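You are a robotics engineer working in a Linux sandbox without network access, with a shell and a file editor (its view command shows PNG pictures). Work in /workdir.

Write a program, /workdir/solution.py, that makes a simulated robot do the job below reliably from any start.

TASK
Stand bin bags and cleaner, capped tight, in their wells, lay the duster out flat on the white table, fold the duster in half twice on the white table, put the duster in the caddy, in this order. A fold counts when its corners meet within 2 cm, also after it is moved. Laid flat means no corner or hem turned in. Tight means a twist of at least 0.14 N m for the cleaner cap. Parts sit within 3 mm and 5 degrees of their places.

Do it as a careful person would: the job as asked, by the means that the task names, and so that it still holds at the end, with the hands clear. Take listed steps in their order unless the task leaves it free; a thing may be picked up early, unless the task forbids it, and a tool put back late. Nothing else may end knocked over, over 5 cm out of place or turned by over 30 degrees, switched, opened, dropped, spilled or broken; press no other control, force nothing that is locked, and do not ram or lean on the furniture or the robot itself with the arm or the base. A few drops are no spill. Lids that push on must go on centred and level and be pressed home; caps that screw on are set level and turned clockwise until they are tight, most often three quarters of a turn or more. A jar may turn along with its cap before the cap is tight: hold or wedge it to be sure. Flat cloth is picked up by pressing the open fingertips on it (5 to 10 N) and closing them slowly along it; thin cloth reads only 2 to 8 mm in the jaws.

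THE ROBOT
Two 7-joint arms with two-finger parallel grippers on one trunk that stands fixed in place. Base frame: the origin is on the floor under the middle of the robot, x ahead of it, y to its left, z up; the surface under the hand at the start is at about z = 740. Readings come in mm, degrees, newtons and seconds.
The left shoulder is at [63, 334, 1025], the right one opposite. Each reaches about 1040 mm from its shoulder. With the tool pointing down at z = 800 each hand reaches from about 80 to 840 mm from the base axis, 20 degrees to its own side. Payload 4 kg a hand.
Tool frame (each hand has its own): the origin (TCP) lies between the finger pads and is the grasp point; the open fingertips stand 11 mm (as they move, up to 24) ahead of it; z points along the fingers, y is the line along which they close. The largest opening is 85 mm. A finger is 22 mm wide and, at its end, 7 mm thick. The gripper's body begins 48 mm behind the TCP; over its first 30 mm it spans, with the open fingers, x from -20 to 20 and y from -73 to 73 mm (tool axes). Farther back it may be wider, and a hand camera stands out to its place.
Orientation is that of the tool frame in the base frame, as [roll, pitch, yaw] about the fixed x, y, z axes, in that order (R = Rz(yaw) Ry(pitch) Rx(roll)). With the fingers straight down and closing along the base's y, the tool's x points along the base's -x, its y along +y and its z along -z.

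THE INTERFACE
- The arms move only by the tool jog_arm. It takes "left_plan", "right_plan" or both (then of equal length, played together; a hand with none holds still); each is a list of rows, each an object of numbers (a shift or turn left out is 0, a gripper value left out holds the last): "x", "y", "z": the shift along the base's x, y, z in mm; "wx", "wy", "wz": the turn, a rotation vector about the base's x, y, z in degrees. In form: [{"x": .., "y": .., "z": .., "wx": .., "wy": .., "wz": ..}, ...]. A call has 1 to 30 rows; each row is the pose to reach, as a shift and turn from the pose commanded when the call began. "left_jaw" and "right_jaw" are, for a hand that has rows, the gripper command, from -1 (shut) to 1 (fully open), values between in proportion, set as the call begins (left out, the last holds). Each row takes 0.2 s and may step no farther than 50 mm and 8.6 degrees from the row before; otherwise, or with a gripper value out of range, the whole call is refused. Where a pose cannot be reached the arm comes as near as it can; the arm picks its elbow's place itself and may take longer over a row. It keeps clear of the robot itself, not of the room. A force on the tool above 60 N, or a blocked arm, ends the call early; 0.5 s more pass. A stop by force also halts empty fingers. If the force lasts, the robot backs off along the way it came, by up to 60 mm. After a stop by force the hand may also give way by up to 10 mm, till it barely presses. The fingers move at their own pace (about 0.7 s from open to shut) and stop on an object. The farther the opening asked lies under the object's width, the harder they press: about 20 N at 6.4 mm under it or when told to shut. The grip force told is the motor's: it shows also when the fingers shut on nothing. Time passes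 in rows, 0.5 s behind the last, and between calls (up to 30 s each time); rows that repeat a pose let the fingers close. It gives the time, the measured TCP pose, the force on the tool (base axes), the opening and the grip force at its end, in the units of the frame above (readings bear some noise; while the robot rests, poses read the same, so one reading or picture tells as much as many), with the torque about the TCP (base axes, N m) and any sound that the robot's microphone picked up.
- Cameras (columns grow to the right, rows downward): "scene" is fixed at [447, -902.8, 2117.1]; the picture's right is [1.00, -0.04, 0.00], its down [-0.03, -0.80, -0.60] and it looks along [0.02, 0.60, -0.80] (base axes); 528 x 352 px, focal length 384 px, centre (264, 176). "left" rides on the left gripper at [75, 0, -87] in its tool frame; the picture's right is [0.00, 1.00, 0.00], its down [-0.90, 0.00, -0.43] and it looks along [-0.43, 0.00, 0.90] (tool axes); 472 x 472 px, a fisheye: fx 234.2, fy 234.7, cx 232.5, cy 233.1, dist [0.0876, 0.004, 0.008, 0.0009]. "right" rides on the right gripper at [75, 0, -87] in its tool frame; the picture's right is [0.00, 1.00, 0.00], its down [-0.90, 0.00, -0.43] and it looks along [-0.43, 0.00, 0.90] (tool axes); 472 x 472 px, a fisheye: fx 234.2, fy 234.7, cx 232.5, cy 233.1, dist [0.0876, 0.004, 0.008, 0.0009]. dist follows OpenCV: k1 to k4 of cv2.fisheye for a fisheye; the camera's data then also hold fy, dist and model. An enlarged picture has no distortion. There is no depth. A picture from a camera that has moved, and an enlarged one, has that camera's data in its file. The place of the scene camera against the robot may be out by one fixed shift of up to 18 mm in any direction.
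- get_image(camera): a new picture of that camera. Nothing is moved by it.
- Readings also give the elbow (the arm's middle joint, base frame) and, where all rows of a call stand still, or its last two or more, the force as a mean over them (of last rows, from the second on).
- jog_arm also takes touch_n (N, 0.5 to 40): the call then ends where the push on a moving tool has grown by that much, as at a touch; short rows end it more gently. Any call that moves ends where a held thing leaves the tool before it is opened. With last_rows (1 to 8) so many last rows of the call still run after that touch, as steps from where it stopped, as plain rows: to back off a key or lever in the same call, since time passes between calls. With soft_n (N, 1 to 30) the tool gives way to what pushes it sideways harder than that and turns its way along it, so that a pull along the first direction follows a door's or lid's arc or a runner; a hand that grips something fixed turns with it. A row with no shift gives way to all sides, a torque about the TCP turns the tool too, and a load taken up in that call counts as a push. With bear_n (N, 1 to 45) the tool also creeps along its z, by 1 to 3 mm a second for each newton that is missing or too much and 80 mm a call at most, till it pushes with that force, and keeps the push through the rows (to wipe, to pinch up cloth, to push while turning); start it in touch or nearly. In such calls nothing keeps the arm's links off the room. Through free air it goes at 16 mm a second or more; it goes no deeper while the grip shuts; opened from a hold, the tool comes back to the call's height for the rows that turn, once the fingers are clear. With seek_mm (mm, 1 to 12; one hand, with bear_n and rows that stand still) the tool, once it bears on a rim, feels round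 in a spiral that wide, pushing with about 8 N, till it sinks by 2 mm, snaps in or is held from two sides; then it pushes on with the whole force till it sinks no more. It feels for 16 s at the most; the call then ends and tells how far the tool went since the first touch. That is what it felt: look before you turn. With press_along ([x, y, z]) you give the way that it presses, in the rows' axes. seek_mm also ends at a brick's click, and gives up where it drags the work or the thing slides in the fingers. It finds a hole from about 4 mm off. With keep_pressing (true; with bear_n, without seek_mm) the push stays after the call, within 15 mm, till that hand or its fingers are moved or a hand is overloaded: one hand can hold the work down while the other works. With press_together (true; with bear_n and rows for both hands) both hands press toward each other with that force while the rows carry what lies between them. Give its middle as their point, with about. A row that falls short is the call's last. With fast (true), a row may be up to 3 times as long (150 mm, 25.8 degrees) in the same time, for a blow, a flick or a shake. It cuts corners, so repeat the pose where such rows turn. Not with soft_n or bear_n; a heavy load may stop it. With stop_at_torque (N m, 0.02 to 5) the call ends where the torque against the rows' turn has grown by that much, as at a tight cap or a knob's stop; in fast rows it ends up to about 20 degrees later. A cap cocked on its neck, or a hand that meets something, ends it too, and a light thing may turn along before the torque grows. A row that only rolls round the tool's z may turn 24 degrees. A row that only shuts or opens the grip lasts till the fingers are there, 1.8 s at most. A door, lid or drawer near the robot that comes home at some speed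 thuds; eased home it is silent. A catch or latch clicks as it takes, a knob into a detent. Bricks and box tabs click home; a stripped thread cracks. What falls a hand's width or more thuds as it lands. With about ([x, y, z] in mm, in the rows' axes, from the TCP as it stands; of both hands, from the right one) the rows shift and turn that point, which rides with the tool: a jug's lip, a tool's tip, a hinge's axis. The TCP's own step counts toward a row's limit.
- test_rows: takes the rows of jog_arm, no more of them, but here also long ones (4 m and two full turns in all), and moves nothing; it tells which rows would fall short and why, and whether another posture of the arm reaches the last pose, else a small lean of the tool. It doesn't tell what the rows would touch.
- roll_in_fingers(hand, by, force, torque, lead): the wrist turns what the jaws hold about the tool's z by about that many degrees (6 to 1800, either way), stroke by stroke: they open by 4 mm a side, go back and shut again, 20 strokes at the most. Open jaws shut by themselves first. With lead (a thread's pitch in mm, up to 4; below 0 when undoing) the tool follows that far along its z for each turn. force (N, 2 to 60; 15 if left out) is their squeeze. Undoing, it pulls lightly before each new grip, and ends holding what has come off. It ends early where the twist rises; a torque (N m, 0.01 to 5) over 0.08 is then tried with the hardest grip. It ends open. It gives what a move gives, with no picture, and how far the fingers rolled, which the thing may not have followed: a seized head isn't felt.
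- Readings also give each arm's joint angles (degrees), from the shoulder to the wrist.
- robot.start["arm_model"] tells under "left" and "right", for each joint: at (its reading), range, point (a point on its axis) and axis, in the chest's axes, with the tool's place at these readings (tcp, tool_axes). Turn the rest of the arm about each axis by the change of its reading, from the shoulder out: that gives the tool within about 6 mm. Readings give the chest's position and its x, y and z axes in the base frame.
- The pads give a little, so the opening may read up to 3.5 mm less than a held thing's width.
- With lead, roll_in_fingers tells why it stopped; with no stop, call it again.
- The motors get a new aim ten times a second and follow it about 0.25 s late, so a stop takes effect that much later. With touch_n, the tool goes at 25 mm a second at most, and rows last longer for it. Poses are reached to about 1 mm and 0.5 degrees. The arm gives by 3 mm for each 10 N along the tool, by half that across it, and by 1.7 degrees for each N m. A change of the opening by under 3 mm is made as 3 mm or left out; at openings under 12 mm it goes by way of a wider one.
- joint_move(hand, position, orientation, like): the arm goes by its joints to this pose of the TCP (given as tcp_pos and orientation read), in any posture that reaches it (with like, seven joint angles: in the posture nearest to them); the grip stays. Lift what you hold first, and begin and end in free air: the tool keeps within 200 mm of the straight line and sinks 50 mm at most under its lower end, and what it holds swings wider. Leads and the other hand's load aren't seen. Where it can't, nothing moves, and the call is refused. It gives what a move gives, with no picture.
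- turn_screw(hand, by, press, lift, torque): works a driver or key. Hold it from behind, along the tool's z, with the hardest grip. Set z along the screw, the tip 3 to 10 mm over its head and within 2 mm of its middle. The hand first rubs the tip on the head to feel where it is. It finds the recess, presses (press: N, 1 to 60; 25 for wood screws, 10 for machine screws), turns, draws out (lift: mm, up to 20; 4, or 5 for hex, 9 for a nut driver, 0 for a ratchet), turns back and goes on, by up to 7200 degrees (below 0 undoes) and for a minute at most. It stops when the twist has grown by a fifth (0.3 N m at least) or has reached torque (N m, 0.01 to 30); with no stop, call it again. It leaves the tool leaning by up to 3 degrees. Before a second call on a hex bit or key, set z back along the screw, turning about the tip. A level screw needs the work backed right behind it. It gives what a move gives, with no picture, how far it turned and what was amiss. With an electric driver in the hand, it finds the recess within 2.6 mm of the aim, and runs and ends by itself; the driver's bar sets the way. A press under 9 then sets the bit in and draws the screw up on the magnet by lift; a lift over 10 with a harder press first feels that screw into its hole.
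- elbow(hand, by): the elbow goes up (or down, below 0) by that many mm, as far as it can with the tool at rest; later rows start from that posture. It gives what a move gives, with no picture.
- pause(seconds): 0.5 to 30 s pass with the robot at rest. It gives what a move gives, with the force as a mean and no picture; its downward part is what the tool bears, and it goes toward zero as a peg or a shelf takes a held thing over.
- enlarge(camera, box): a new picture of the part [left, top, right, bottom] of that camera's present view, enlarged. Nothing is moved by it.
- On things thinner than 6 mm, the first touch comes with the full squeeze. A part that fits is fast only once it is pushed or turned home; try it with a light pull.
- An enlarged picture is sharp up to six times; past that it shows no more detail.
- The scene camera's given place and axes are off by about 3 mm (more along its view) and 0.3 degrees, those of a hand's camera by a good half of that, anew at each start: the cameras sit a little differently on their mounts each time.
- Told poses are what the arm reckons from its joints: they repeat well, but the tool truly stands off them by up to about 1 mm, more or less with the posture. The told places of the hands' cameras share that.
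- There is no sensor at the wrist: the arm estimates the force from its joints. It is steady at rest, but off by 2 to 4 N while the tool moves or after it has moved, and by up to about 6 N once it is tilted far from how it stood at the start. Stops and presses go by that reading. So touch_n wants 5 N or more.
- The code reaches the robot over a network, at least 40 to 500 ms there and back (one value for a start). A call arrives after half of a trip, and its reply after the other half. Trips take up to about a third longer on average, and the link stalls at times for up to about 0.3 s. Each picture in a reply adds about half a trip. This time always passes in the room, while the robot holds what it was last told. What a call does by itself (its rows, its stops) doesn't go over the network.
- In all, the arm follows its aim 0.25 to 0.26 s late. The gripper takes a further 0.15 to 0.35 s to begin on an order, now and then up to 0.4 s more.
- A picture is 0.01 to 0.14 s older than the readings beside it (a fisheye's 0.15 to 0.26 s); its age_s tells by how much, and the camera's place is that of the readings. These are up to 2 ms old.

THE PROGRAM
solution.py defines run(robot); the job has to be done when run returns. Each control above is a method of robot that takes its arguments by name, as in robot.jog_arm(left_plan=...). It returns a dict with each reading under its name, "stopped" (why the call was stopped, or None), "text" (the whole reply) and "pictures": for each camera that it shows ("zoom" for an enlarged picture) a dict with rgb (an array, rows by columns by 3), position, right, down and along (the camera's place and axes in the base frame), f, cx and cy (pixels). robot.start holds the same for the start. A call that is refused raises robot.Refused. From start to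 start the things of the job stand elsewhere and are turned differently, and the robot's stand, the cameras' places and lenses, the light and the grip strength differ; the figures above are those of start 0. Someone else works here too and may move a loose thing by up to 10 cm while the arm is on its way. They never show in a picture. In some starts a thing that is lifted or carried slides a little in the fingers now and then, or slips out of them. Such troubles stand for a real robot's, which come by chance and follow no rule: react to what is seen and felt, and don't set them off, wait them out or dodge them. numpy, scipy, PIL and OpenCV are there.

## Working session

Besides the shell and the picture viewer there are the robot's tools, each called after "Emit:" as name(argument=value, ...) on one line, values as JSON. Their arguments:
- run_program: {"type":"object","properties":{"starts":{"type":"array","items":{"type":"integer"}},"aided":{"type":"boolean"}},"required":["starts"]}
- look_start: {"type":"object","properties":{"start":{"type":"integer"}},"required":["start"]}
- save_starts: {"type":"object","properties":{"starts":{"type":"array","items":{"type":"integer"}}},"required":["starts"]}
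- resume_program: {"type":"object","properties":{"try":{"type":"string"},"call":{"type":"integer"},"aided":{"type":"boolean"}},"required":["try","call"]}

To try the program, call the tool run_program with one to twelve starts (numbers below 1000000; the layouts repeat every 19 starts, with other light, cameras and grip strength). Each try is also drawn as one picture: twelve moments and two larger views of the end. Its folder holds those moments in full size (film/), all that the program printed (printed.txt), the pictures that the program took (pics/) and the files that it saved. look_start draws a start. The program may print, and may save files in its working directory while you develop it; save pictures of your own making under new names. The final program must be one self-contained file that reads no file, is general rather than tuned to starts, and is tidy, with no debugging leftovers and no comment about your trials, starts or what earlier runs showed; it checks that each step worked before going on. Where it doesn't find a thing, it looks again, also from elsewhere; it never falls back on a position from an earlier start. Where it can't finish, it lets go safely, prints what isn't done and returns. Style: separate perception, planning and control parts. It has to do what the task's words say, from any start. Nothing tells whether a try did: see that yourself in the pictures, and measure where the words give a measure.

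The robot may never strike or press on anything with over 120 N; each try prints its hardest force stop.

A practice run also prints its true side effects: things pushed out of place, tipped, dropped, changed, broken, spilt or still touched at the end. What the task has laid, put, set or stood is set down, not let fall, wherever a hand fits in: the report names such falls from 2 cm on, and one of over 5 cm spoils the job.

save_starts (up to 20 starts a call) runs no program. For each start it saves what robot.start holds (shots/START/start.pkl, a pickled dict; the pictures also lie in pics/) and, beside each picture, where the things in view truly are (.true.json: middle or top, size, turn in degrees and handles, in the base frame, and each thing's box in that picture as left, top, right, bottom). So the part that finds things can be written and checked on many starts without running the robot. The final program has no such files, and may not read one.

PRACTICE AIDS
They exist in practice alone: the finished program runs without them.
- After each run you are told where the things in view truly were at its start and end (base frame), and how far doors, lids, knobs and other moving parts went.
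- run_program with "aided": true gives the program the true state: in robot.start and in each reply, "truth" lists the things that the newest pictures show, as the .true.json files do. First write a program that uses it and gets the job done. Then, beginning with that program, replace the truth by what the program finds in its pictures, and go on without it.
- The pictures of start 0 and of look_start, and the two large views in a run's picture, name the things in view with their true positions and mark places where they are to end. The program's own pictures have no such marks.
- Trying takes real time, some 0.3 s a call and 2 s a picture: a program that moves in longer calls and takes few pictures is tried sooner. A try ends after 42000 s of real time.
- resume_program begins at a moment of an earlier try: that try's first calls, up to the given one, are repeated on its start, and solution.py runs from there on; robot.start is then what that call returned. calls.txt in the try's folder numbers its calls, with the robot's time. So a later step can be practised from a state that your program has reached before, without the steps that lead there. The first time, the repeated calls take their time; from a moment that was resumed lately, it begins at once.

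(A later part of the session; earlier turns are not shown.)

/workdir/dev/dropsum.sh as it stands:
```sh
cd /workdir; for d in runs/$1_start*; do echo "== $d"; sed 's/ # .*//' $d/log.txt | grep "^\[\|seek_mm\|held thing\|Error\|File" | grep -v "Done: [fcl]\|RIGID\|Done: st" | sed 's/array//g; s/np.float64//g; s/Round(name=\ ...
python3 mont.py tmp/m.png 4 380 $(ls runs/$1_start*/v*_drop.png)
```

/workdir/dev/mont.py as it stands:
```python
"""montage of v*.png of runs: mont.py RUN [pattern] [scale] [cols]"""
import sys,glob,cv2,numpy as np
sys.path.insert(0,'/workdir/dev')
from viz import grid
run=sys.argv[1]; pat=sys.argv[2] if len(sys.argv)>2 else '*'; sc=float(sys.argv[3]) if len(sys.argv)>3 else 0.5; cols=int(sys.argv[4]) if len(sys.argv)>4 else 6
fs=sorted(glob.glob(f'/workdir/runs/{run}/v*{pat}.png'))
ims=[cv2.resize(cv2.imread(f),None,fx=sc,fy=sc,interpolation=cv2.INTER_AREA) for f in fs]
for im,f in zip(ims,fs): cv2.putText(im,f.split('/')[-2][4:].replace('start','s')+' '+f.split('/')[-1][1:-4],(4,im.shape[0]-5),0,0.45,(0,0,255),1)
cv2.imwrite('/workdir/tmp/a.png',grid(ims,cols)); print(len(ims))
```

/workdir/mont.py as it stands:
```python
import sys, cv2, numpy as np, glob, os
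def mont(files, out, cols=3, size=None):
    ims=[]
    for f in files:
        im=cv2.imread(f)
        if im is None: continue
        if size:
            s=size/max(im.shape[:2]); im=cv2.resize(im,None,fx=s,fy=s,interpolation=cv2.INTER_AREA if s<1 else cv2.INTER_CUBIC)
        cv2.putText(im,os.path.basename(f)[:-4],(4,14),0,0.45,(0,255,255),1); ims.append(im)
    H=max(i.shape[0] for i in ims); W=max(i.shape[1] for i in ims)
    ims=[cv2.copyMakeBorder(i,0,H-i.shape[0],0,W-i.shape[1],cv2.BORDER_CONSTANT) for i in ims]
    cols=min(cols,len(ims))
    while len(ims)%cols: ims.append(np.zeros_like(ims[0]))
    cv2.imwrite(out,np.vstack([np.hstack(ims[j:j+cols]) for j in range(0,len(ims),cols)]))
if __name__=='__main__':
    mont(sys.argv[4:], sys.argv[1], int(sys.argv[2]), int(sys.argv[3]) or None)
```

View /workdir/tmp/m.png

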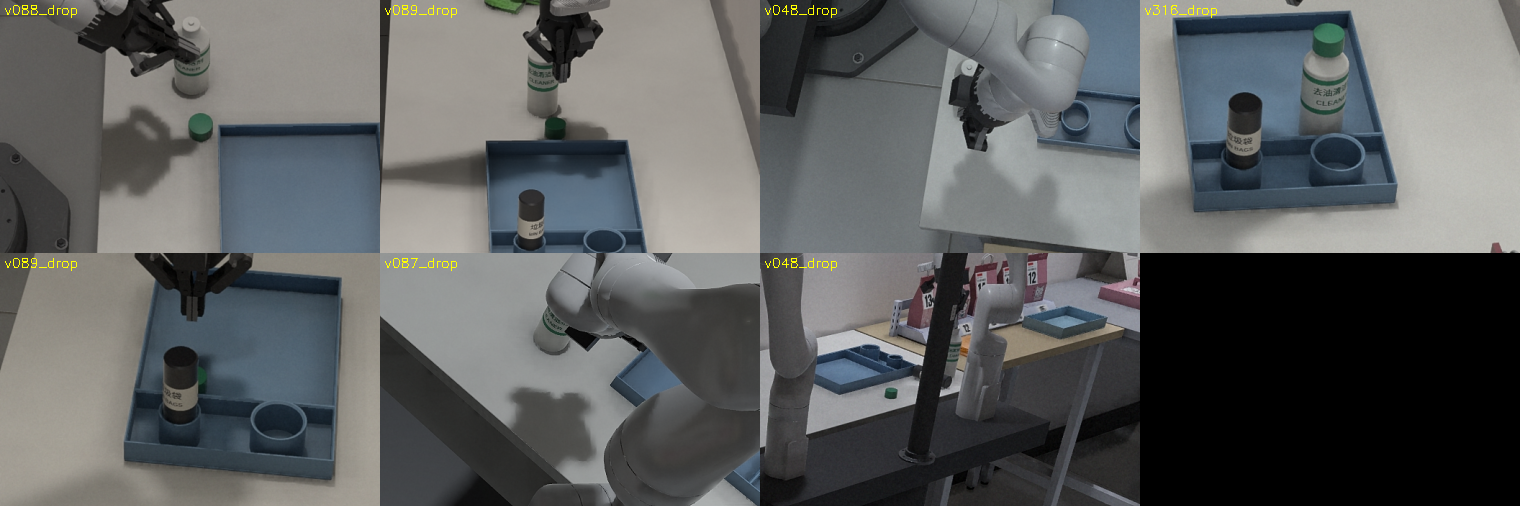

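```bash
cd /workdir && ls && wc -l src/*.py && sh dev/dropsum.sh 112 | head -150
```

```text
dev
mont.py
pics
runs
shots
solution.py
src
start0
tmp
   131 src/a_geometry.py
   328 src/b_vision.py
   196 src/c_cloth_vision.py
   233 src/e_planning.py
   310 src/f_cloth_planning.py
   171 src/g_control.py
   494 src/h_things.py
   383 src/i_duster.py
    43 src/j_job.py
  2289 total
== runs/112_start1800
[72 t=124 r=111] place_bottle [477. -79. 880.]
[86 t=153 r=135] DROP cap at [ 482. -166.  916.]
[89 t=156 r=137] Trouble: the cleaner cap is not between the fingers.
[106 t=174 r=155] RIMS cleaner bottle [477. -79. 880.] [-1.3  0.2  0. ] 0.67
[118 t=195 r=171] place_bottle [479. -35. 880.]
[128 t=216 r=188] RIMS cleaner bottle [479. -35. 880.] [-0.1  0.6  0. ] 0.6
[132 t=226 r=200] RIMS cleaner bottle [479. -34. 880.] [-0. -0.  0.] 0.57
[139 t=237 r=210] RIMS cleaner bottle [479. -34. 880.] [-0.1 -0.6  0. ] 0.48
[141 t=240 r=214] RIMS cleaner bottle [479. -34. 880.] [-0.4 -0.1  0. ] 0.54
    c148 t=265.6 jog_arm bear_n=10 seek_mm=6 |r n=2 p=[473.5,-36.6,898.3] !! right hand out of reach, approached as far as the arm can: row 2 (row 2: joint 1 at its end (
[243 t=438 r=432] Trouble: the fingers met something on their way round the capped cleaner.
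[251 t=449 r=438] Trouble: the fingers met something on their way round the capped cleaner.
[259 t=460 r=444] Trouble: the fingers met something on their way round the capped cleaner.
[267 t=470 r=451] Trouble: the fingers met something on their way round the capped cleaner.
[275 t=481 r=458] Trouble: the fingers met something on their way round the capped cleaner.
[286 t=496 r=469] RIMS large well [ 674. -432.  785.] [0. 0. 0.] 0.0
[311 t=534 r=505] look area 0.35 runs [54, 44, 44, 40, 34] corners 8
[321 t=546 r=514] Done: see that bin bags and cleaner still stand in their wells.
== runs/112_start1801
[72 t=129 r=115] place_bottle [656.  10. 880.]
[87 t=160 r=139] DROP capup at [678. -63. 826.]
[90 t=162 r=142] Trouble: the cleaner cap is not between the fingers.
[107 t=182 r=160] RIMS cleaner bottle [656.  10. 880.] [-0.2 -0.9  0. ] 0.76
[119 t=204 r=178] place_bottle [525. -30. 880.]
[131 t=227 r=196] RIMS cleaner bottle [525. -30. 880.] [-0.6  0.4  0. ] 0.61
[135 t=239 r=208] RIMS cleaner bottle [525. -30. 880.] [0.1 0.1 0. ] 0.58
[142 t=249 r=219] RIMS cleaner bottle [525. -30. 880.] [ 0.3 -0.5  0. ] 0.57
[237 t=417 r=400] look area 0.34 runs [86, 78, 70, 60, 40, 32] corners 10
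[247 t=428 r=409] Done: see that bin bags and cleaner still stand in their wells.
== runs/112_start1802
[46 t=78 r=68] DROP roll at [ 432. -474.  888.]
[49 t=79 r=70] Trouble: the bin bag roll is not between the fingers.
[64 t=94 r=90] RIMS bin bag roll [435. -37. 860.] [-16.1   4.6   0. ] 0.0
[66 t=96 r=92] RIMS bin bag roll [435. -37. 860.] [-19.7   3.3   0. ] 0.0
[68 t=99 r=94] RIMS bin bag roll [483. -13. 860.] [  0.1 -22.7   0. ] 0.0
[70 t=101 r=97] RIMS bin bag roll [483. -13. 860.] [ -7.  -12.8   0. ] 0.19
[84 t=122 r=121] RIMS bin bag roll [435. -37. 860.] [-17.6   1.7   0. ] 0.0
[86 t=125 r=123] RIMS bin bag roll [435. -37. 860.] [-19.1   3.2   0. ] 0.0
[88 t=127 r=125] RIMS bin bag roll [483. -13. 860.] [ -0.8 -22.7   0. ] 0.0
[90 t=130 r=127] RIMS bin bag roll [483. -13. 860.] [ -7.8 -12.7   0. ] 0.19
[92 t=133 r=129] RIMS bin bag roll [ 696. -154.  860.] [-13.8  14.5   0. ] 0.0
[94 t=135 r=132] RIMS bin bag roll [ 696. -154.  860.] [ 7.1 -9.8  0. ] 0.0
[108 t=156 r=157] RIMS bin bag roll [435. -37. 860.] [-16.5   4.7   0. ] 0.0
[110 t=159 r=160] RIMS bin bag roll [435. -37. 860.] [-19.    4.3   0. ] 0.0
[112 t=161 r=162] RIMS bin bag roll [483. -13. 860.] [ 0.  22.2  0. ] 0.0
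[114 t=164 r=164] RIMS bin bag roll [483. -13. 860.] [ -8.3 -12.9   0. ] 0.21
[116 t=166 r=166] RIMS bin bag roll [ 402. -121.  860.] [-21.  -1.   0.] 0.23
[118 t=169 r=168] RIMS bin bag roll [ 402. -121.  860.] [-16.9   0.4   0. ] 0.19
[118 t=169 r=173] Trouble: the bin bag roll was not found on the table.
[119 t=175 r=176] Stopped, since the bin bag roll was not found on the table. Not done: stand the bin bags in their well; cap the cleaner tight; stand the cleaner in its 
== runs/112_start1803
    c50 t=104.1 jog_arm bear_n=10 seek_mm=6 |r n=2 p=[465.8,-388.8,877.7] !! the right tool went since the first touch: [-0.2, -5.0, -3.1]
[52 t=107 r=102] Trouble: the bin bag roll did not go down into the small well.
[63 t=124 r=121] RIMS bin bag roll [ 466. -499.  860.] [ -6.5 -17.4   0. ] 0.0
[65 t=127 r=124] RIMS bin bag roll [ 466. -499.  860.] [ -5.2 -19.    0. ] 0.0
[79 t=145 r=141] RIMS bin bag roll [ 466. -489.  860.] [ -6.7 -23.8   0. ] 0.0
[81 t=148 r=144] RIMS bin bag roll [ 466. -489.  860.] [ -6.7 -23.8   0. ] 0.0
[83 t=153 r=147] RIMS bin bag roll [328.  36. 860.] [-19.4 -12.3   0. ] 0.2
[85 t=156 r=150] RIMS bin bag roll [328.  36. 860.] [ -5.7 -12.8   0. ] 0.18
[87 t=160 r=153] RIMS bin bag roll [ 451. -459.  860.] [-18.4  10.8   0. ] 0.0
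[89 t=163 r=155] RIMS bin bag roll [ 451. -459.  860.] [-5.4 10.7  0. ] 0.0
[91 t=171 r=165] sees_lying ('bin bag roll', ([ 466., -486.,  758.]), True, (([ 466., -484.,  758.]), ([ 0.01745241, -0.9998477 ,  0.        ])))
[101 t=202 r=188] sees_lying ('bin bag roll', ([420.,  29., 758.]), True, (([420.,  21., 758.]), ([ 0.01745241, -0.9998477 ,  0.        ])))
    c143 t=292.9 jog_arm  |r n=11 p=[355.4,-371.5,888.1] !! stopped in row 5 (right hand): the held thing left the tool; the commanded pose is now the measured one
[144 t=295 r=257] place_bottle RAISED the cleaner bottle is not between the fingers
[144 t=295 r=257] Trouble: the cleaner bottle is not between the fingers.
[159 t=315 r=276] sees_lying ('cleaner bottle', ([ 376., -372.,  765.]), True, (([ 372.875, -380.875,  765.   ]), ([-0.12186934,  0.99254615,  0.        ])))
[169 t=344 r=296] sees_lying ('cleaner bottle', ([ 330., -330.,  765.]), True, (([ 324.5  , -330.125,  765.   ]), ([-0.01745241,  0.9998477 ,  0.        ])))
[194 t=413 r=342] place_bottle RAISED the cleaner bottle has slid in the fingers
[194 t=413 r=342] Trouble: the cleaner bottle has slid in the fingers.
[203 t=425 r=352] place_bottle [400. -28. 880.]
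[205 t=428 r=355] RIMS cleaner cap [ 339. -372.  761.] [-24.8  -2.6   0. ] 0.0
[207 t=432 r=357] RIMS cleaner cap [ 339. -372.  761.] [-20.3   4.5   0. ] 0.0
[221 t=450 r=375] sees_lying ('cleaner cap', ([400., -54., 757.]), False, None)
[223 t=452 r=377] sees_lying ('cleaner cap', ([400., -54., 757.]), False, None)
[237 t=473 r=397] sees_lying ('cleaner cap', ([394., -42., 757.]), False, None)
[239 t=475 r=399] sees_lying ('cleaner cap', ([394., -42., 757.]), False, None)
[241 t=477 r=401] sees_lying ('cleaner cap', ([394., -36., 757.]), False, None)
[255 t=498 r=420] sees_lying ('cleaner cap', ([394., -54., 757.]), False, None)
[257 t=500 r=422] sees_lying ('cleaner cap', ([394., -54., 757.]), False, None)
[259 t=502 r=424] sees_lying ('cleaner cap', ([394., -54., 757.]), False, None)
[259 t=502 r=424] Trouble: the cleaner cap was not found on the table.
[260 t=504 r=425] Stopped, since the cleaner cap was not found on the table. Not done: cap the cleaner tight; stand the cleaner in its well; lay the duster out, fold it t
== runs/112_start1804
    c65 t=124.5 jog_arm  |r n=12 p=[416.6,-90.7,860.5] !! stopped in row 9 (right hand): the held thing left the tool; the commanded pose is now the measured one
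[66 t=126 r=115] place_bottle RAISED the cleaner bottle is not between the fingers
[66 t=126 r=115] Trouble: the cleaner bottle is not between the fingers.
[81 t=148 r=134] RIMS cleaner bottle [ 361. -464.  880.] [ 1.1 -3.2  0. ] 0.0
[83 t=151 r=136] RIMS cleaner bottle [ 361. -464.  880.] [ 1.9 -3.   0. ] 0.0
[85 t=155 r=140] RIMS cleaner bottle [337. -53. 880.] [-12.7   6.4   0. ] 0.0
[87 t=158 r=142] RIMS cleaner bottle [337. -53. 880.] [ 4.8 -4.4  0. ] 0.0
[89 t=164 r=149] sees_lying ('cleaner bottle', ([334., -50., 765.]), True, (([339.625, -55.375, 765.   ]), ([-0.98768834,  0.15643447,  0.        ])))
[99 t=197 r=172] sees_lying ('cleaner bottle', ([378.,  28., 765.]), True, (([372.71428571,  26.85714286, 765.        ]), ([0., 1., 0.])))
[115 t=246 r=207] RIMS cleaner bottle [373.  49. 880.] [-1.2  0.8  0. ] 0.49
[117 t=249 r=209] RIMS cleaner bottle [373.  49. 880.] [-1.3  0.8  0. ] 0.53
[131 t=274 r=227] place_bottle [423. -32. 880.]
    c142 t=297.5 jog_arm  |r n=23 p=[402.3,-201.3,828.4] !! stopped in row 14 (right hand): the held thing left the tool; the commanded pose is now the measured one
[143 t=299 r=245] Trouble: the cleaner cap is not between the fingers.
[160 t=322 r=263] place_bottle [423. -32. 880.]
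    c171 t=343.2 jog_arm  |r n=19 p=[407.0,-221.5,803.3] !! stopped in row 5 (right hand): the held thing left the tool; the commanded pose is now the measured one
[172 t=345 r=278] Trouble: the cleaner cap is not between the fingers.
[189 t=368 r=296] place_bottle [423. -32. 880.]
[199 t=388 r=308] Trouble: the fingers did not close on the cleaner cap.
[200 t=390 r=309] place_bottle [423. -32. 880.]
[202 t=393 r=311] RIMS cleaner cap [ 412. -250.  761.] [ -4.  -19.5   0. ] 0.0
[204 t=396 r=313] RIMS cleaner cap [ 412. -250.  761.] [-17.9 -17.2   0. ] 0.0
[228 t=435 r=344] RIMS cleaner bottle [423. -32. 880.] [0.1 0.2 0. ] 0.59
[232 t=447 r=356] RIMS cleaner bottle [424. -31. 880.] [0.  0.4 0. ] 0.57
[239 t=458 r=367] RIMS cleaner bottle [424. -31. 880.] [-0.1 -0.1  0. ] 0.49
[241 t=461 r=371] RIMS cleaner bottle [424. -31. 880.] [-0.3  0.3  0. ] 0.53
[314 t=620 r=539] DROP tray at [ 624. -308.  930.]
[317 t=622 r=541] Trouble: the capped cleaner is not between the fingers.
[367 t=693 r=604] look area 0.41 runs [226, 114, 44, 36, 34] corners 6
[377 t=706 r=614] Done: see that bin bags and cleaner still stand in their wells.
== runs/112_start1805
[72 t=140 r=119] place_bottle [477.  20. 880.]
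[87 t=168 r=140] DROP captray at [ 571. -255.  836.]
[90 t=171 r=142] Trouble: the cleaner cap is not between the fingers.
[105 t=192 r=161] place_bottle [477.  20. 880.]
[112 t=207 r=171] Trouble: the fingers met something on their way round the cleaner cap.
[113 t=209 r=173] place_bottle [477.  20. 880.]
[122 t=226 r=185] Trouble: the fingers met something on their way round the cleaner cap.
[123 t=228 r=187] place_bottle [477.  20. 880.]
[132 t=245 r=198] Trouble: the fingers met something on their way round the cleaner cap.
[133 t=247 r=200] place_bottle [477.  20. 880.]
[140 t=262 r=211] Trouble: the fingers met something on their way round the cleaner cap.
[141 t=264 r=213] place_bottle [477.  20. 880.]
[150 t=282 r=224] Trouble: the fingers met something on their way round the cleaner cap.
[151 t=284 r=226] place_bottle [477.  20. 880.]
[160 t=301 r=238] Trouble: the fingers met something on their way round the cleaner cap.
[161 t=303 r=240] place_bottle [477.  20. 880.]
[170 t=320 r=251] Trouble: the fingers met something on their way round the cleaner cap.
[171 t=322 r=253] Stopped, since the fingers met something on their way round the cleaner cap. Not done: cap the cleaner tight; stand the cleaner in its well; lay the dus
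== runs/112_start1806
[72 t=123 r=110] place_bottle [ 410. -112.  880.]
[85 t=149 r=130] DROP cap at [ 363. -182.  916.]
[88 t=151 r=132] Trouble: the cleaner cap is not between the fingers.
[103 t=167 r=148] RIMS cleaner cap [ 534. -196.  761.] [-5.5 -0.9  0. ] 0.81
[107 t=172 r=151] RIMS cleaner bottle [ 410. -112.  880.] [ 1.  -0.4  0. ] 0.67
[121 t=193 r=168] place_bottle [ 401. -132.  880.]
[123 t=195 r=170] RIMS cleaner cap [ 529. -197.  761.] [-0.1 -0.1  0. ] 0.82
[133 t=216 r=186] RIMS cleaner bottle [ 401. -132.  880.] [0.2 0.1 0. ] 0.62
[137 t=227 r=199] RIMS cleaner bottle [ 401. -132.  880.] [0.3 0.4 0. ] 0.63
[144 t=237 r=210] RIMS cleaner bottle [ 401. -131.  880.] [ 0.2 -0.4  0. ] 0.58
[244 t=411 r=392] look area 0.34 runs [52, 48, 40, 40, 38, 32] corners 7
[254 t=422 r=400] Done: see that bin bags and cleaner still stand in their wells.
== runs/112_start1808
[46 t=89 r=79] DROP roll at [ 226. -419.  888.]
[49 t=92 r=82] Trouble: the bin bag roll is not between the fingers.
```

```bash
cd /workdir && cat src/h_things.py
```

```text
# ----------------------------------------------------------------------
# Looking round
# ----------------------------------------------------------------------

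OVER_THINGS_Z, CLEAR_Z = 915.0, 960.0
CADDY_VIEW = 305.0
REST = {"left": Pose(vec(400, 540, 1050), 200.0), "right": Pose(vec(430, -400, 1050), 180.0)}


class Scene:
    """What has been seen on the table, and the looks that find it."""

    def __init__(self, rig):
        self.rig = rig
        self.table = None
        self.caddy = None
        self.standing = {}
        self.lying = {}
        self.load = None

    def obstacles(self, *excepted):
        """The tops of the things, {thing: middle of its top}; a fallen one counts as a disc as wide as it is long."""
        standing = {thing: top for thing, top in self.standing.items() if thing not in excepted}
        return standing | {replace(thing, radius=math.hypot(thing.height / 2, thing.radius)):
                           middle + vec(0, 0, thing.radius) for thing, (middle, _) in self.lying.items()}

    def go(self, pose, opening=None):
        """Take the right hand to the pose: with a load, low and checking it; empty, high and then gently down."""
        rig = self.rig
        if self.load:
            way = carrying_way(rig.pose("right"), pose, self.load, self.obstacles(), self.table, self.caddy)
            rig.move({"right": way}, step=30, hold=1)
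            self.check_load()
        elif pose.point[2] > OVER_THINGS_Z - 5:
            rig.travel("right", pose, CLEAR_Z, opening=opening, hold=1)
        else:
            rig.travel("right", pose.at(OVER_THINGS_Z), CLEAR_Z, opening=opening, hold=1)
            rig.move({"right": pose}, touch_n=12, hold=1)
            if rig.reading["stopped"]:
                raise Trouble("the hand met something on its way down")

    def check_load(self):
        load, opening = self.load, self.rig.opening("right")
        if opening < load.width - 6:
            self.load = None
            self.rig.stay(["right"], 2, opening=opening + 10)
            raise Trouble(f"the {load.thing.name} is not between the fingers")
        if abs(opening - load.width) > 1.8 or self.rig.force("right")[2] > 12:
            self.load = replace(load, hang=load.hang + 16, width=opening)
            raise Trouble(f"the {load.thing.name} has slid in the fingers")

    def look_from(self, target, distance, yaw=180.0):
        lowest = WELL_RIM_Z + 20 + self.load.hang if self.load else OVER_THINGS_Z
        distance = max(distance, lowest - CAMERA_ON_TOOL[2] - target[2])
        self.go(viewing_pose("right", target, distance, yaw), opening=FULLY_OPEN)

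    def locate_table(self):
        """Find the table's edges; unlike lines on the floor, they show in the same place from two viewpoints."""
        seen = []
        for place in ((430, 300), (370, 420), (330, 540), (470, 480), (330, 340), (400, 620)):
            self.rig.move({"left": Pose(vec(*place, 1050), 180.0)}, hold=1)
            if table := find_table(self.rig.picture("left")):
                if any(norm(table.low - earlier.low) < 9 for earlier in seen):
                    self.table = table
                    self.rig.move({"left": REST["left"]})
                    return
                seen.append(table)
        raise Trouble("the white table's edges were not found")

    def measure_left_edge(self, x):
        near = vec(x, self.table.high[1], TABLE_Z)
        self.rig.move({"left": viewing_pose("left", near, 350)}, hold=1)
        shift = vec(0, find_left_edge(self.rig.close_up("left", near, (75, 25)), near) - near[1])
        self.table = Table(self.table.low + shift, self.table.high + shift)

    def locate_caddy(self):
        """Find the caddy from above its middle, where its rim is its outline."""
        spots = [self.table.low + spot for spot in vec((290, 300), (290, 550), (400, 200), (150, 350))]
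        middle = self.caddy.middle if self.caddy else spots.pop(0)
        for _ in range(8):
            target = at_height(middle, CADDY_RIM_Z)
            self.look_from(target, CADDY_VIEW)
            outline = blue_patch([self.rig.picture("right"), self.rig.close_up("right", target, (135, 175))],
                                 self.table)
            if outline is None:
                if not spots:
                    break
                middle = spots.pop(0)
                continue
            caddy, middle = fit_caddy(outline), (outline.min(0) + outline.max(0)) / 2
            if caddy and norm(caddy.middle - target[:2]) < 70:
                self.caddy = caddy
                return
        raise Trouble("the caddy was not found")

    def top_of(self, thing, near, yaw=180.0, reach=25.0):
        """The middle of the thing's top, seen from straight above; None if it is not near there."""
        for look in range(4):
            self.look_from(near, 175, yaw)
            camera = self.rig.close_up("right", near, reach + thing.radius)
            top, clearness = find_rims(camera, thing, near, reach)
            if clearness > 0.5 and norm(top - near) < 5:
                return top
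            if clearness > 0.35 and norm(top - near) >= 5:
                near, reach = top, 12.0
            elif look == 0 or clearness > 0.35:
                yaw += 40 if yaw < 200 else -40
            else:
                break
        return None

    def locate_well(self, well):
        """The well's rim, seen with the hand over the tray."""
        for _ in range(3):
            near = at_height(self.caddy.place(*WELL_PLACES[well]), WELL_RIM_Z)
            top = self.top_of(well, near, heading(self.caddy.to_tray), reach=14.0)
            if top is not None:
                return top
            self.locate_caddy()
        raise Trouble(f"the {well.name} was not found")

    def calibrate_camera(self):
        """Measure how far the right camera's view is off, by the caddy's size and one well seen from two sides."""
        self.rig.correct_camera("right", CADDY_VIEW, self.caddy.scale)
        first = self.locate_well(SMALL_WELL)
        first_axes = self.rig.axes("right")
        second = self.top_of(SMALL_WELL, first, self.rig.pose("right").yaw + 170, reach=16.0)
        if second is not None:
            error = np.linalg.solve((first_axes - self.rig.axes("right"))[:2, :2], (first - second)[:2])
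            if norm(error) < 9:
                self.rig.camera_error["right"] += np.append(error, 0)

    def side_views(self, depth, places):
        """Slanting views to both sides from each place along the table, `depth` in from its near edge."""
        views = []
        for along in places:
            self.look_from(at_height(self.table.low + vec(depth, along), TABLE_Z), 320)
            views += [SideView(self.rig.enlarged("right", box), self.table)
                      for box in ([25, 30, 255, 260], [215, 30, 445, 260])]
        return views

    def survey(self, things):
        """Find the things, standing or lying, looking from more places while one is missing."""
        self.lying = {}
        self.standing = self.obstacles(*things)
        area = self.table.with_neighbour.low, self.table.low + vec(540, 880)
        views = []
        for depth, places in ((170, (80, 250, 420, 590)), (330, (650, 450, 250, 80)), (90, (160, 340, 520, 720))):
            views += self.side_views(depth, places)
            things = [thing for thing in things if not self._stands(thing, likely_places(views, thing, *area))
                      and not self._lies(thing, likely_places(views[-8:], thing, *area,
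                                                              level_axes(range(0, 360, 15)), step=6.0))]
            if not things:
                return
        raise Lost(f"the {things[0].name} was not found on the table")

    def _stands(self, thing, places):
        for match, middle, _ in places[:3]:
            top = self.top_of(thing, at_height(middle, TABLE_Z + thing.height)) if match > 0.3 else None
            if top is not None:
                self.standing[thing] = top
                return True
        return False

    def _lies(self, thing, places):
        return any(match > 0.25 and self.sees_lying(thing, middle) for match, middle, _ in places[:3])

    def sees_lying(self, thing, near):
        """Whether the thing, seen from straight above, lies on its side near there."""
        for _ in range(3):
            self.look_from(near, 260)
            views = [SideView(self.rig.close_up("right", near, 120), self.table)]
            _, middle, axis = likely_places(views, thing, near - 50, near + 50, level_axes(range(0, 360, 10)))[0]
            places = likely_places(views, thing, middle - 8, middle + 8,
                                   level_axes(heading(axis) + np.arange(-24, 25, 2)), step=1.0)
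            places = [place for place in places if place[0] > max(places[0][0] - 0.04, 0.5)]
            if not places:
                return False
            middle, axis = (np.mean([place[part] for place in places], axis=0) for part in (1, 2))
            if norm(middle - near) < 20:
                self.lying[thing] = middle, unit(axis)
                return True
            near = middle
        return False

    def locate(self, thing):
        """The thing's top as it stands now, searched for anew if it has moved; None if it lies on its side."""
        top = self.top_of(thing, self.standing[thing]) if thing in self.standing else None
        if top is not None:
            self.standing[thing] = top
        elif not (thing in self.lying and self.sees_lying(thing, self.lying[thing][0])):
            self.survey([thing])
        return self.standing.get(thing)


# ----------------------------------------------------------------------
# Bin bags and cleaner
# ----------------------------------------------------------------------

class Stowing:
    """Stands the bin bags and the cleaner, capped tight, in their wells."""

    LEAST_TWIST = 0.22

    def __init__(self, rig, scene):
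        self.rig, self.scene = rig, scene

    def persist(self, step, *arguments, tries=8):
        """Do the step, and begin it anew with empty hands as long as it meets trouble."""
        for left in reversed(range(tries)):
            try:
                return step(*arguments)
            except Trouble as trouble:
                print(f"Trouble: {trouble}.")
                self.free_hands()
                if not left or isinstance(trouble, Lost):
                    raise

    def free_hands(self):
        rig, pose = self.rig, self.rig.pose("right")
        rig.move({"right": pose.shifted(z=15) if self.scene.load else pose.at(CLEAR_Z)}, step=30)
        self.let_go_of_bottle()
        for _ in range(3):
            try:
                if self.scene.load:
                    self.set_on_table(rig.point("right")[:2])
            except Trouble as trouble:
                print(f"Trouble: {trouble}.")

    # Picking and placing

    def pick(self, thing):
        rig, scene, hold = self.rig, self.scene, HOLDS[thing]
        top = self.upright_top(thing)
        opening = hold.width + 26
        pose = clearest_grasp("right", top + vec(0, 0, hold.hang - thing.height), opening, scene.obstacles(thing),
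                              scene.caddy)
        scene.go(pose.at(top[2] + 35), opening)
        rig.aim("right", pose.at(top[2] + 35))
        if not rig.move({"right": pose}, touch_n=10):
            raise Trouble(f"the fingers met something on their way round the {thing.name}")
        if not self.closes_on(hold.width):
            raise Trouble(f"the fingers did not close on the {thing.name}")
        scene.load = replace(hold, width=rig.opening("right"))
        del scene.standing[thing]

    def closes_on(self, width):
        """Shut the right hand; if it holds nothing that wide, open it again and say so."""
        self.rig.stay(["right"], 3, opening=0)
        if abs(self.rig.opening("right") - width + 1) < 4:
            return True
        self.rig.stay(["right"], 2, opening=width + 24)
        return False

    def lower(self, place, rim_z, floor_z):
        """Lower the load past `rim_z` till it stands on `floor_z`; tell whether it got over halfway."""
        rig, hang = self.rig, self.scene.load.hang
        above = Pose(at_height(place, rim_z + hang + 14), rig.pose("right").yaw)
        self.scene.go(above)
        rig.aim("right", above)
        for seek in (rim_z > floor_z, False):
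            rig.move({"right": rig.pose("right").at(floor_z + hang + 1)}, touch_n=7, step=3)
            self.scene.check_load()
            rig.stay(["right"], 3, bear_n=6)
            if rig.point("right")[2] - hang < max((rim_z + floor_z) / 2, TABLE_Z + 12):
                return True
            if seek:
                rig.stay(["right"], 2, bear_n=10, seek_mm=6)
        return False

    def let_go(self, floor_z):
        rig, scene = self.rig, self.scene
        hold, scene.load = scene.load, None
        scene.standing[hold.thing] = at_height(rig.point("right"), floor_z + hold.thing.height)
        rig.stay(["right"], 2, opening=hold.width + 22)
        rig.move({"right": rig.pose("right").at(CLEAR_Z)}, step=30)

    def set_on_table(self, wanted):
        scene = self.scene
        for _ in range(3):
            spot = free_spot(wanted, scene.table, scene.caddy, scene.obstacles())
            if self.lower(spot, TABLE_Z, TABLE_Z):
                break
            wanted = spot + vec(60, 40)
        self.let_go(TABLE_Z)

    def stand_in_well(self, thing, well):
        scene = self.scene
        self.pick(thing)
        rim = scene.locate_well(well)
        if not self.lower(rim, WELL_RIM_Z, CADDY_FLOOR_Z):
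            raise Trouble(f"the {thing.name} did not go down into the {well.name}")
        self.let_go(CADDY_FLOOR_Z)
        self.check_well(thing, well)

    def check_well(self, thing, well):
        scene = self.scene
        top = scene.top_of(thing, scene.standing[thing], reach=12.0)
        scene.locate_caddy()
        if top is None or norm(top[:2] - scene.caddy.place(*WELL_PLACES[well])) > 10:
            raise Trouble(f"the {thing.name} is not seen upright in the {well.name}")

    # Things that have slipped and fallen over

    def upright_top(self, thing):
        """The thing's top, once it stands the right way up."""
        scene = self.scene
        for _ in range(7):
            top = scene.locate(thing)
            place, bottle = scene.lying[thing][0] if top is None else top, scene.standing.get(BOTTLE)
            if place[2] < WELL_RIM_Z and bottle is not None and norm((bottle - place)[:2]) < HAND_ROOM:
                self.place_bottle()
            elif top is None:
                self.stand_up(thing)
            elif thing is CAP and shows_hollow(self.rig.close_up("right", top, 25), top):
                self.turn_cap_over(top)
            else:
                return top
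            self.rig.unwind("right", REST["right"])
        raise Trouble(f"the {thing.name} could not be stood up")

    def stand_up(self, thing):
        rig, scene = self.rig, self.scene
        site = tipping_site(scene.table, scene.caddy, scene.standing)
        self.shift_fallen(thing, *scene.lying.pop(thing), site)
        if not scene.sees_lying(thing, at_height(site, TABLE_Z + thing.radius)):
            raise Trouble(f"the {thing.name} is not where it was laid")
        middle, axis = scene.lying.pop(thing)
        if thing in (BOTTLE, CAPPED):
            label = middle + axis * (np.mean(thing.marked) - thing.height / 2)
            self.straddle(at_height(label - axis * 52, FALLEN_GRIP_Z), axis, 2 * thing.radius)
            if self.closes_on(2 * thing.radius):
                rig.stay(["right"], 2, opening=2 * thing.radius + 24)
            else:
                middle, axis = 2 * label - middle, -axis
        grip_height = min(92.0, 0.76 * thing.height)
        self.tip(thing, middle + axis * (grip_height - thing.height / 2), axis, grip_height)
        scene.standing[thing] = at_height(middle + axis * (grip_height - thing.height / 2), TABLE_Z + thing.height)

    def turn_cap_over(self, top):
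        del self.scene.standing[CAP]
        site = tipping_site(self.scene.table, self.scene.caddy, self.scene.standing)
        self.shift_fallen(CAP, top, vec(0, 1, 0), site)
        self.tip(CAP, at_height(site, top[2] - 5), vec(0, -1, 0), CAP.radius)
        self.tip(CAP, at_height(site, TABLE_Z + CAP.radius), vec(0, -1, 0), CAP.height - 5)
        self.scene.standing[CAP] = at_height(site, top[2])

    def straddle(self, point, axis, width, then_turn=0.0):
        """Bring the open fingers down on both sides of something that runs along `axis`."""
        scene, easy = self.scene, easy_yaw("right", point) - then_turn / 2
        yaw = yaw_closing_along("right", point, left_of(axis), then_turn)
        poses = [Pose(point, yaw + flip) for flip in (0, 180, -180)
                 if abs(yaw + flip - easy) < 165 - abs(then_turn) / 2]
        pose = max(poses, key=lambda pose: min(clearance(pose, width + 24, scene.standing, scene.caddy), 10))
        scene.go(pose.shifted(z=60), width + 24)
        self.rig.move({"right": pose}, touch_n=12)

    def shift_fallen(self, thing, middle, axis, site):
        """Lay the thing along y on the site, where the hand can lean over it from either end."""
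        rig, scene = self.rig, self.scene
        turn, width = wrap(90 - heading(axis), 180), 2 * thing.radius
        along, aside = fallen_grip(thing, middle, axis, scene.standing, scene.caddy)
        for rolled in (0, 16, -16):
            place = middle[:2] + axis[:2] * along + left_of(axis) * (aside + rolled)
            self.straddle(at_height(place, FALLEN_GRIP_Z), axis, width, turn)
            if self.closes_on(width):
                break
        else:
            raise Trouble(f"the fingers did not close on the fallen {thing.name}")
        grip = rig.pose("right")
        hang = grip.point[2] - TABLE_Z + 4
        load = Hold(replace(thing, radius=thing.height / 2 + abs(along) + 10), hang, width)
        goal = Pose(at_height(site + direction(heading(axis) + turn) * along, TABLE_Z + hang + 20), grip.yaw + turn)
        rig.move({"right": low_way([grip, goal], load, scene.standing, scene.caddy)}, step=30)
        self.put_down(TABLE_Z + 24, width)

    def tip(self, thing, point, axis, rest_height):
        """Turn the thing a quarter, so that the end toward `axis` comes up and `point` rests that high."""
        rig, width = self.rig, 2 * thing.radius
        yaw = yaw_closing_along("right", point, left_of(axis))
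        before = Pose(point, yaw, -45 * axis[:2]).backed(12)
        after = Pose(at_height(point, TABLE_Z + rest_height + 25), yaw, 45 * axis[:2]).backed(12)
        self.scene.go(before.backed(55), width + 24)
        rig.move({"right": before}, touch_n=12)
        if not self.closes_on(width):
            raise Trouble(f"the fingers did not close on the fallen {thing.name}")
        rig.move({"right": [before.at(after.point[2]), after]}, step=25, hold=1)
        self.put_down(after.point[2] - 28, width)

    def put_down(self, lowest, width):
        rig = self.rig
        rig.move({"right": rig.pose("right").at(lowest)}, touch_n=6, step=3)
        rig.stay(["right"], 2, opening=width + 24)
        clear = rig.pose("right").backed(55)
        rig.move({"right": [clear, clear.at(CLEAR_Z)]}, step=[15, 45])

    # The cap

    def cap_cleaner(self):
        """Hold the bottle, set the cap on and turn it tight."""
        scene = self.scene
        if CAPPED not in scene.standing:
            if CAP not in scene.standing:
                scene.locate(CAP)
            self.place_bottle()
            self.pick(CAP)
            self.hold_bottle(BOTTLE)
            self.set_cap_on()
        else:
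            self.hold_bottle(CAPPED)
        self.tighten_cap()
        self.let_go_of_bottle()

    def place_bottle(self):
        """Stand the bottle where both hands reach it and where it leaves them room round the other things."""
        scene = self.scene
        wanted = vec(max(scene.table.low[0] + 125, 400), scene.caddy.middle[1] + 240)
        site = free_spot(wanted, scene.table, scene.caddy, scene.obstacles(BOTTLE))
        if BOTTLE not in scene.standing or norm(scene.standing[BOTTLE][:2] - site) > 20:
            self.pick(BOTTLE)
            self.set_on_table(site)

    def hold_bottle(self, bottle):
        rig, scene = self.rig, self.scene

        def seen():
            top = scene.top_of(bottle, scene.standing[bottle], yaw=265.0)
            if top is None:
                self.let_go_of_bottle()
                scene.survey([bottle])
                raise Trouble("the bottle is not where it was set down")
            scene.standing[bottle] = top
            return side_hold(top)

        hold = seen()
        rig.move({"left": [Pose(at_height(hold.point + vec(0, 260, 0), CLEAR_Z), hold.yaw, hold.lean * 0.7),
                           hold.backed(75).shifted(z=60), hold.backed(75)]}, opening=FULLY_OPEN)
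        hold = seen()
        rig.aim("left", hold.backed(70))
        if not rig.move({"left": hold}, touch_n=10):
            raise Trouble("the left hand met something on its way round the bottle")
        rig.stay(["left"], 3, opening=0)
        if abs(rig.opening("left") - 2 * bottle.radius + 2) > 4:
            raise Trouble("the left hand did not close on the bottle")
        seen()

    def let_go_of_bottle(self):
        rig = self.rig
        pose = rig.pose("left")
        if norm(pose.lean) > 45:
            rig.stay(["left"], 2, opening=FULLY_OPEN)
            rig.move({"left": [pose.backed(75), pose.backed(75).shifted(y=60, z=120), REST["left"]]},
                     step=[20, 45, 45])

    def set_cap_on(self):
        rig, scene = self.rig, self.scene
        neck = scene.standing[BOTTLE]
        if not self.lower(neck, neck[2], neck[2] - 9):
            raise Trouble("the cap did not go down over the neck")
        rig.stay(["right"], 2, opening=50)
        scene.load = None
        del scene.standing[BOTTLE]
        scene.standing[CAPPED] = at_height(neck, TABLE_Z + CAPPED.height)

    def tighten_cap(self):
        """Turn the cap stroke by stroke till, twice running, it bears a twist well over the one asked for."""
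        rig = self.rig
        top = self.scene.standing[CAPPED]
        grip = Pose(top + vec(0, 0, 8), easy_yaw("right", top) + 80)
        firm = 0
        for _ in range(12):
            if norm((rig.point("right") - top)[:2]) > 5:
                self.scene.go(grip.shifted(z=35), 56)
            rig.move({"right": grip}, opening=50)
            rig.aim("right", grip)
            rig.stay(["right"], 2, opening=0)
            if abs(rig.opening("right") - 2 * CAP.radius) > 3:
                raise Trouble("the fingers did not close on the cap")
            rig.stay(["right"], 3, bear_n=8)
            start = rig.point("right")[2]
            rig.roll("right", -30 if firm else -160, bear_n=8, stop_at_torque=0.45)
            sunk = start - rig.point("right")[2]
            rig.roll("right", -8)
            borne = rig.twist("right") - rig.twist("left")
            rig.stay(["right"], 2, opening=50)
            twist = (borne - rig.twist("right") + rig.twist("left")) / 2
            firm = firm + 1 if twist > self.LEAST_TWIST else 0
            grip = grip.shifted(z=-min(max(sunk, 0), 1.5))
            if firm == 2:
                rig.move({"right": rig.pose("right").at(CLEAR_Z)}, step=30)
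                return
        raise Trouble("the cap did not get tight")
```

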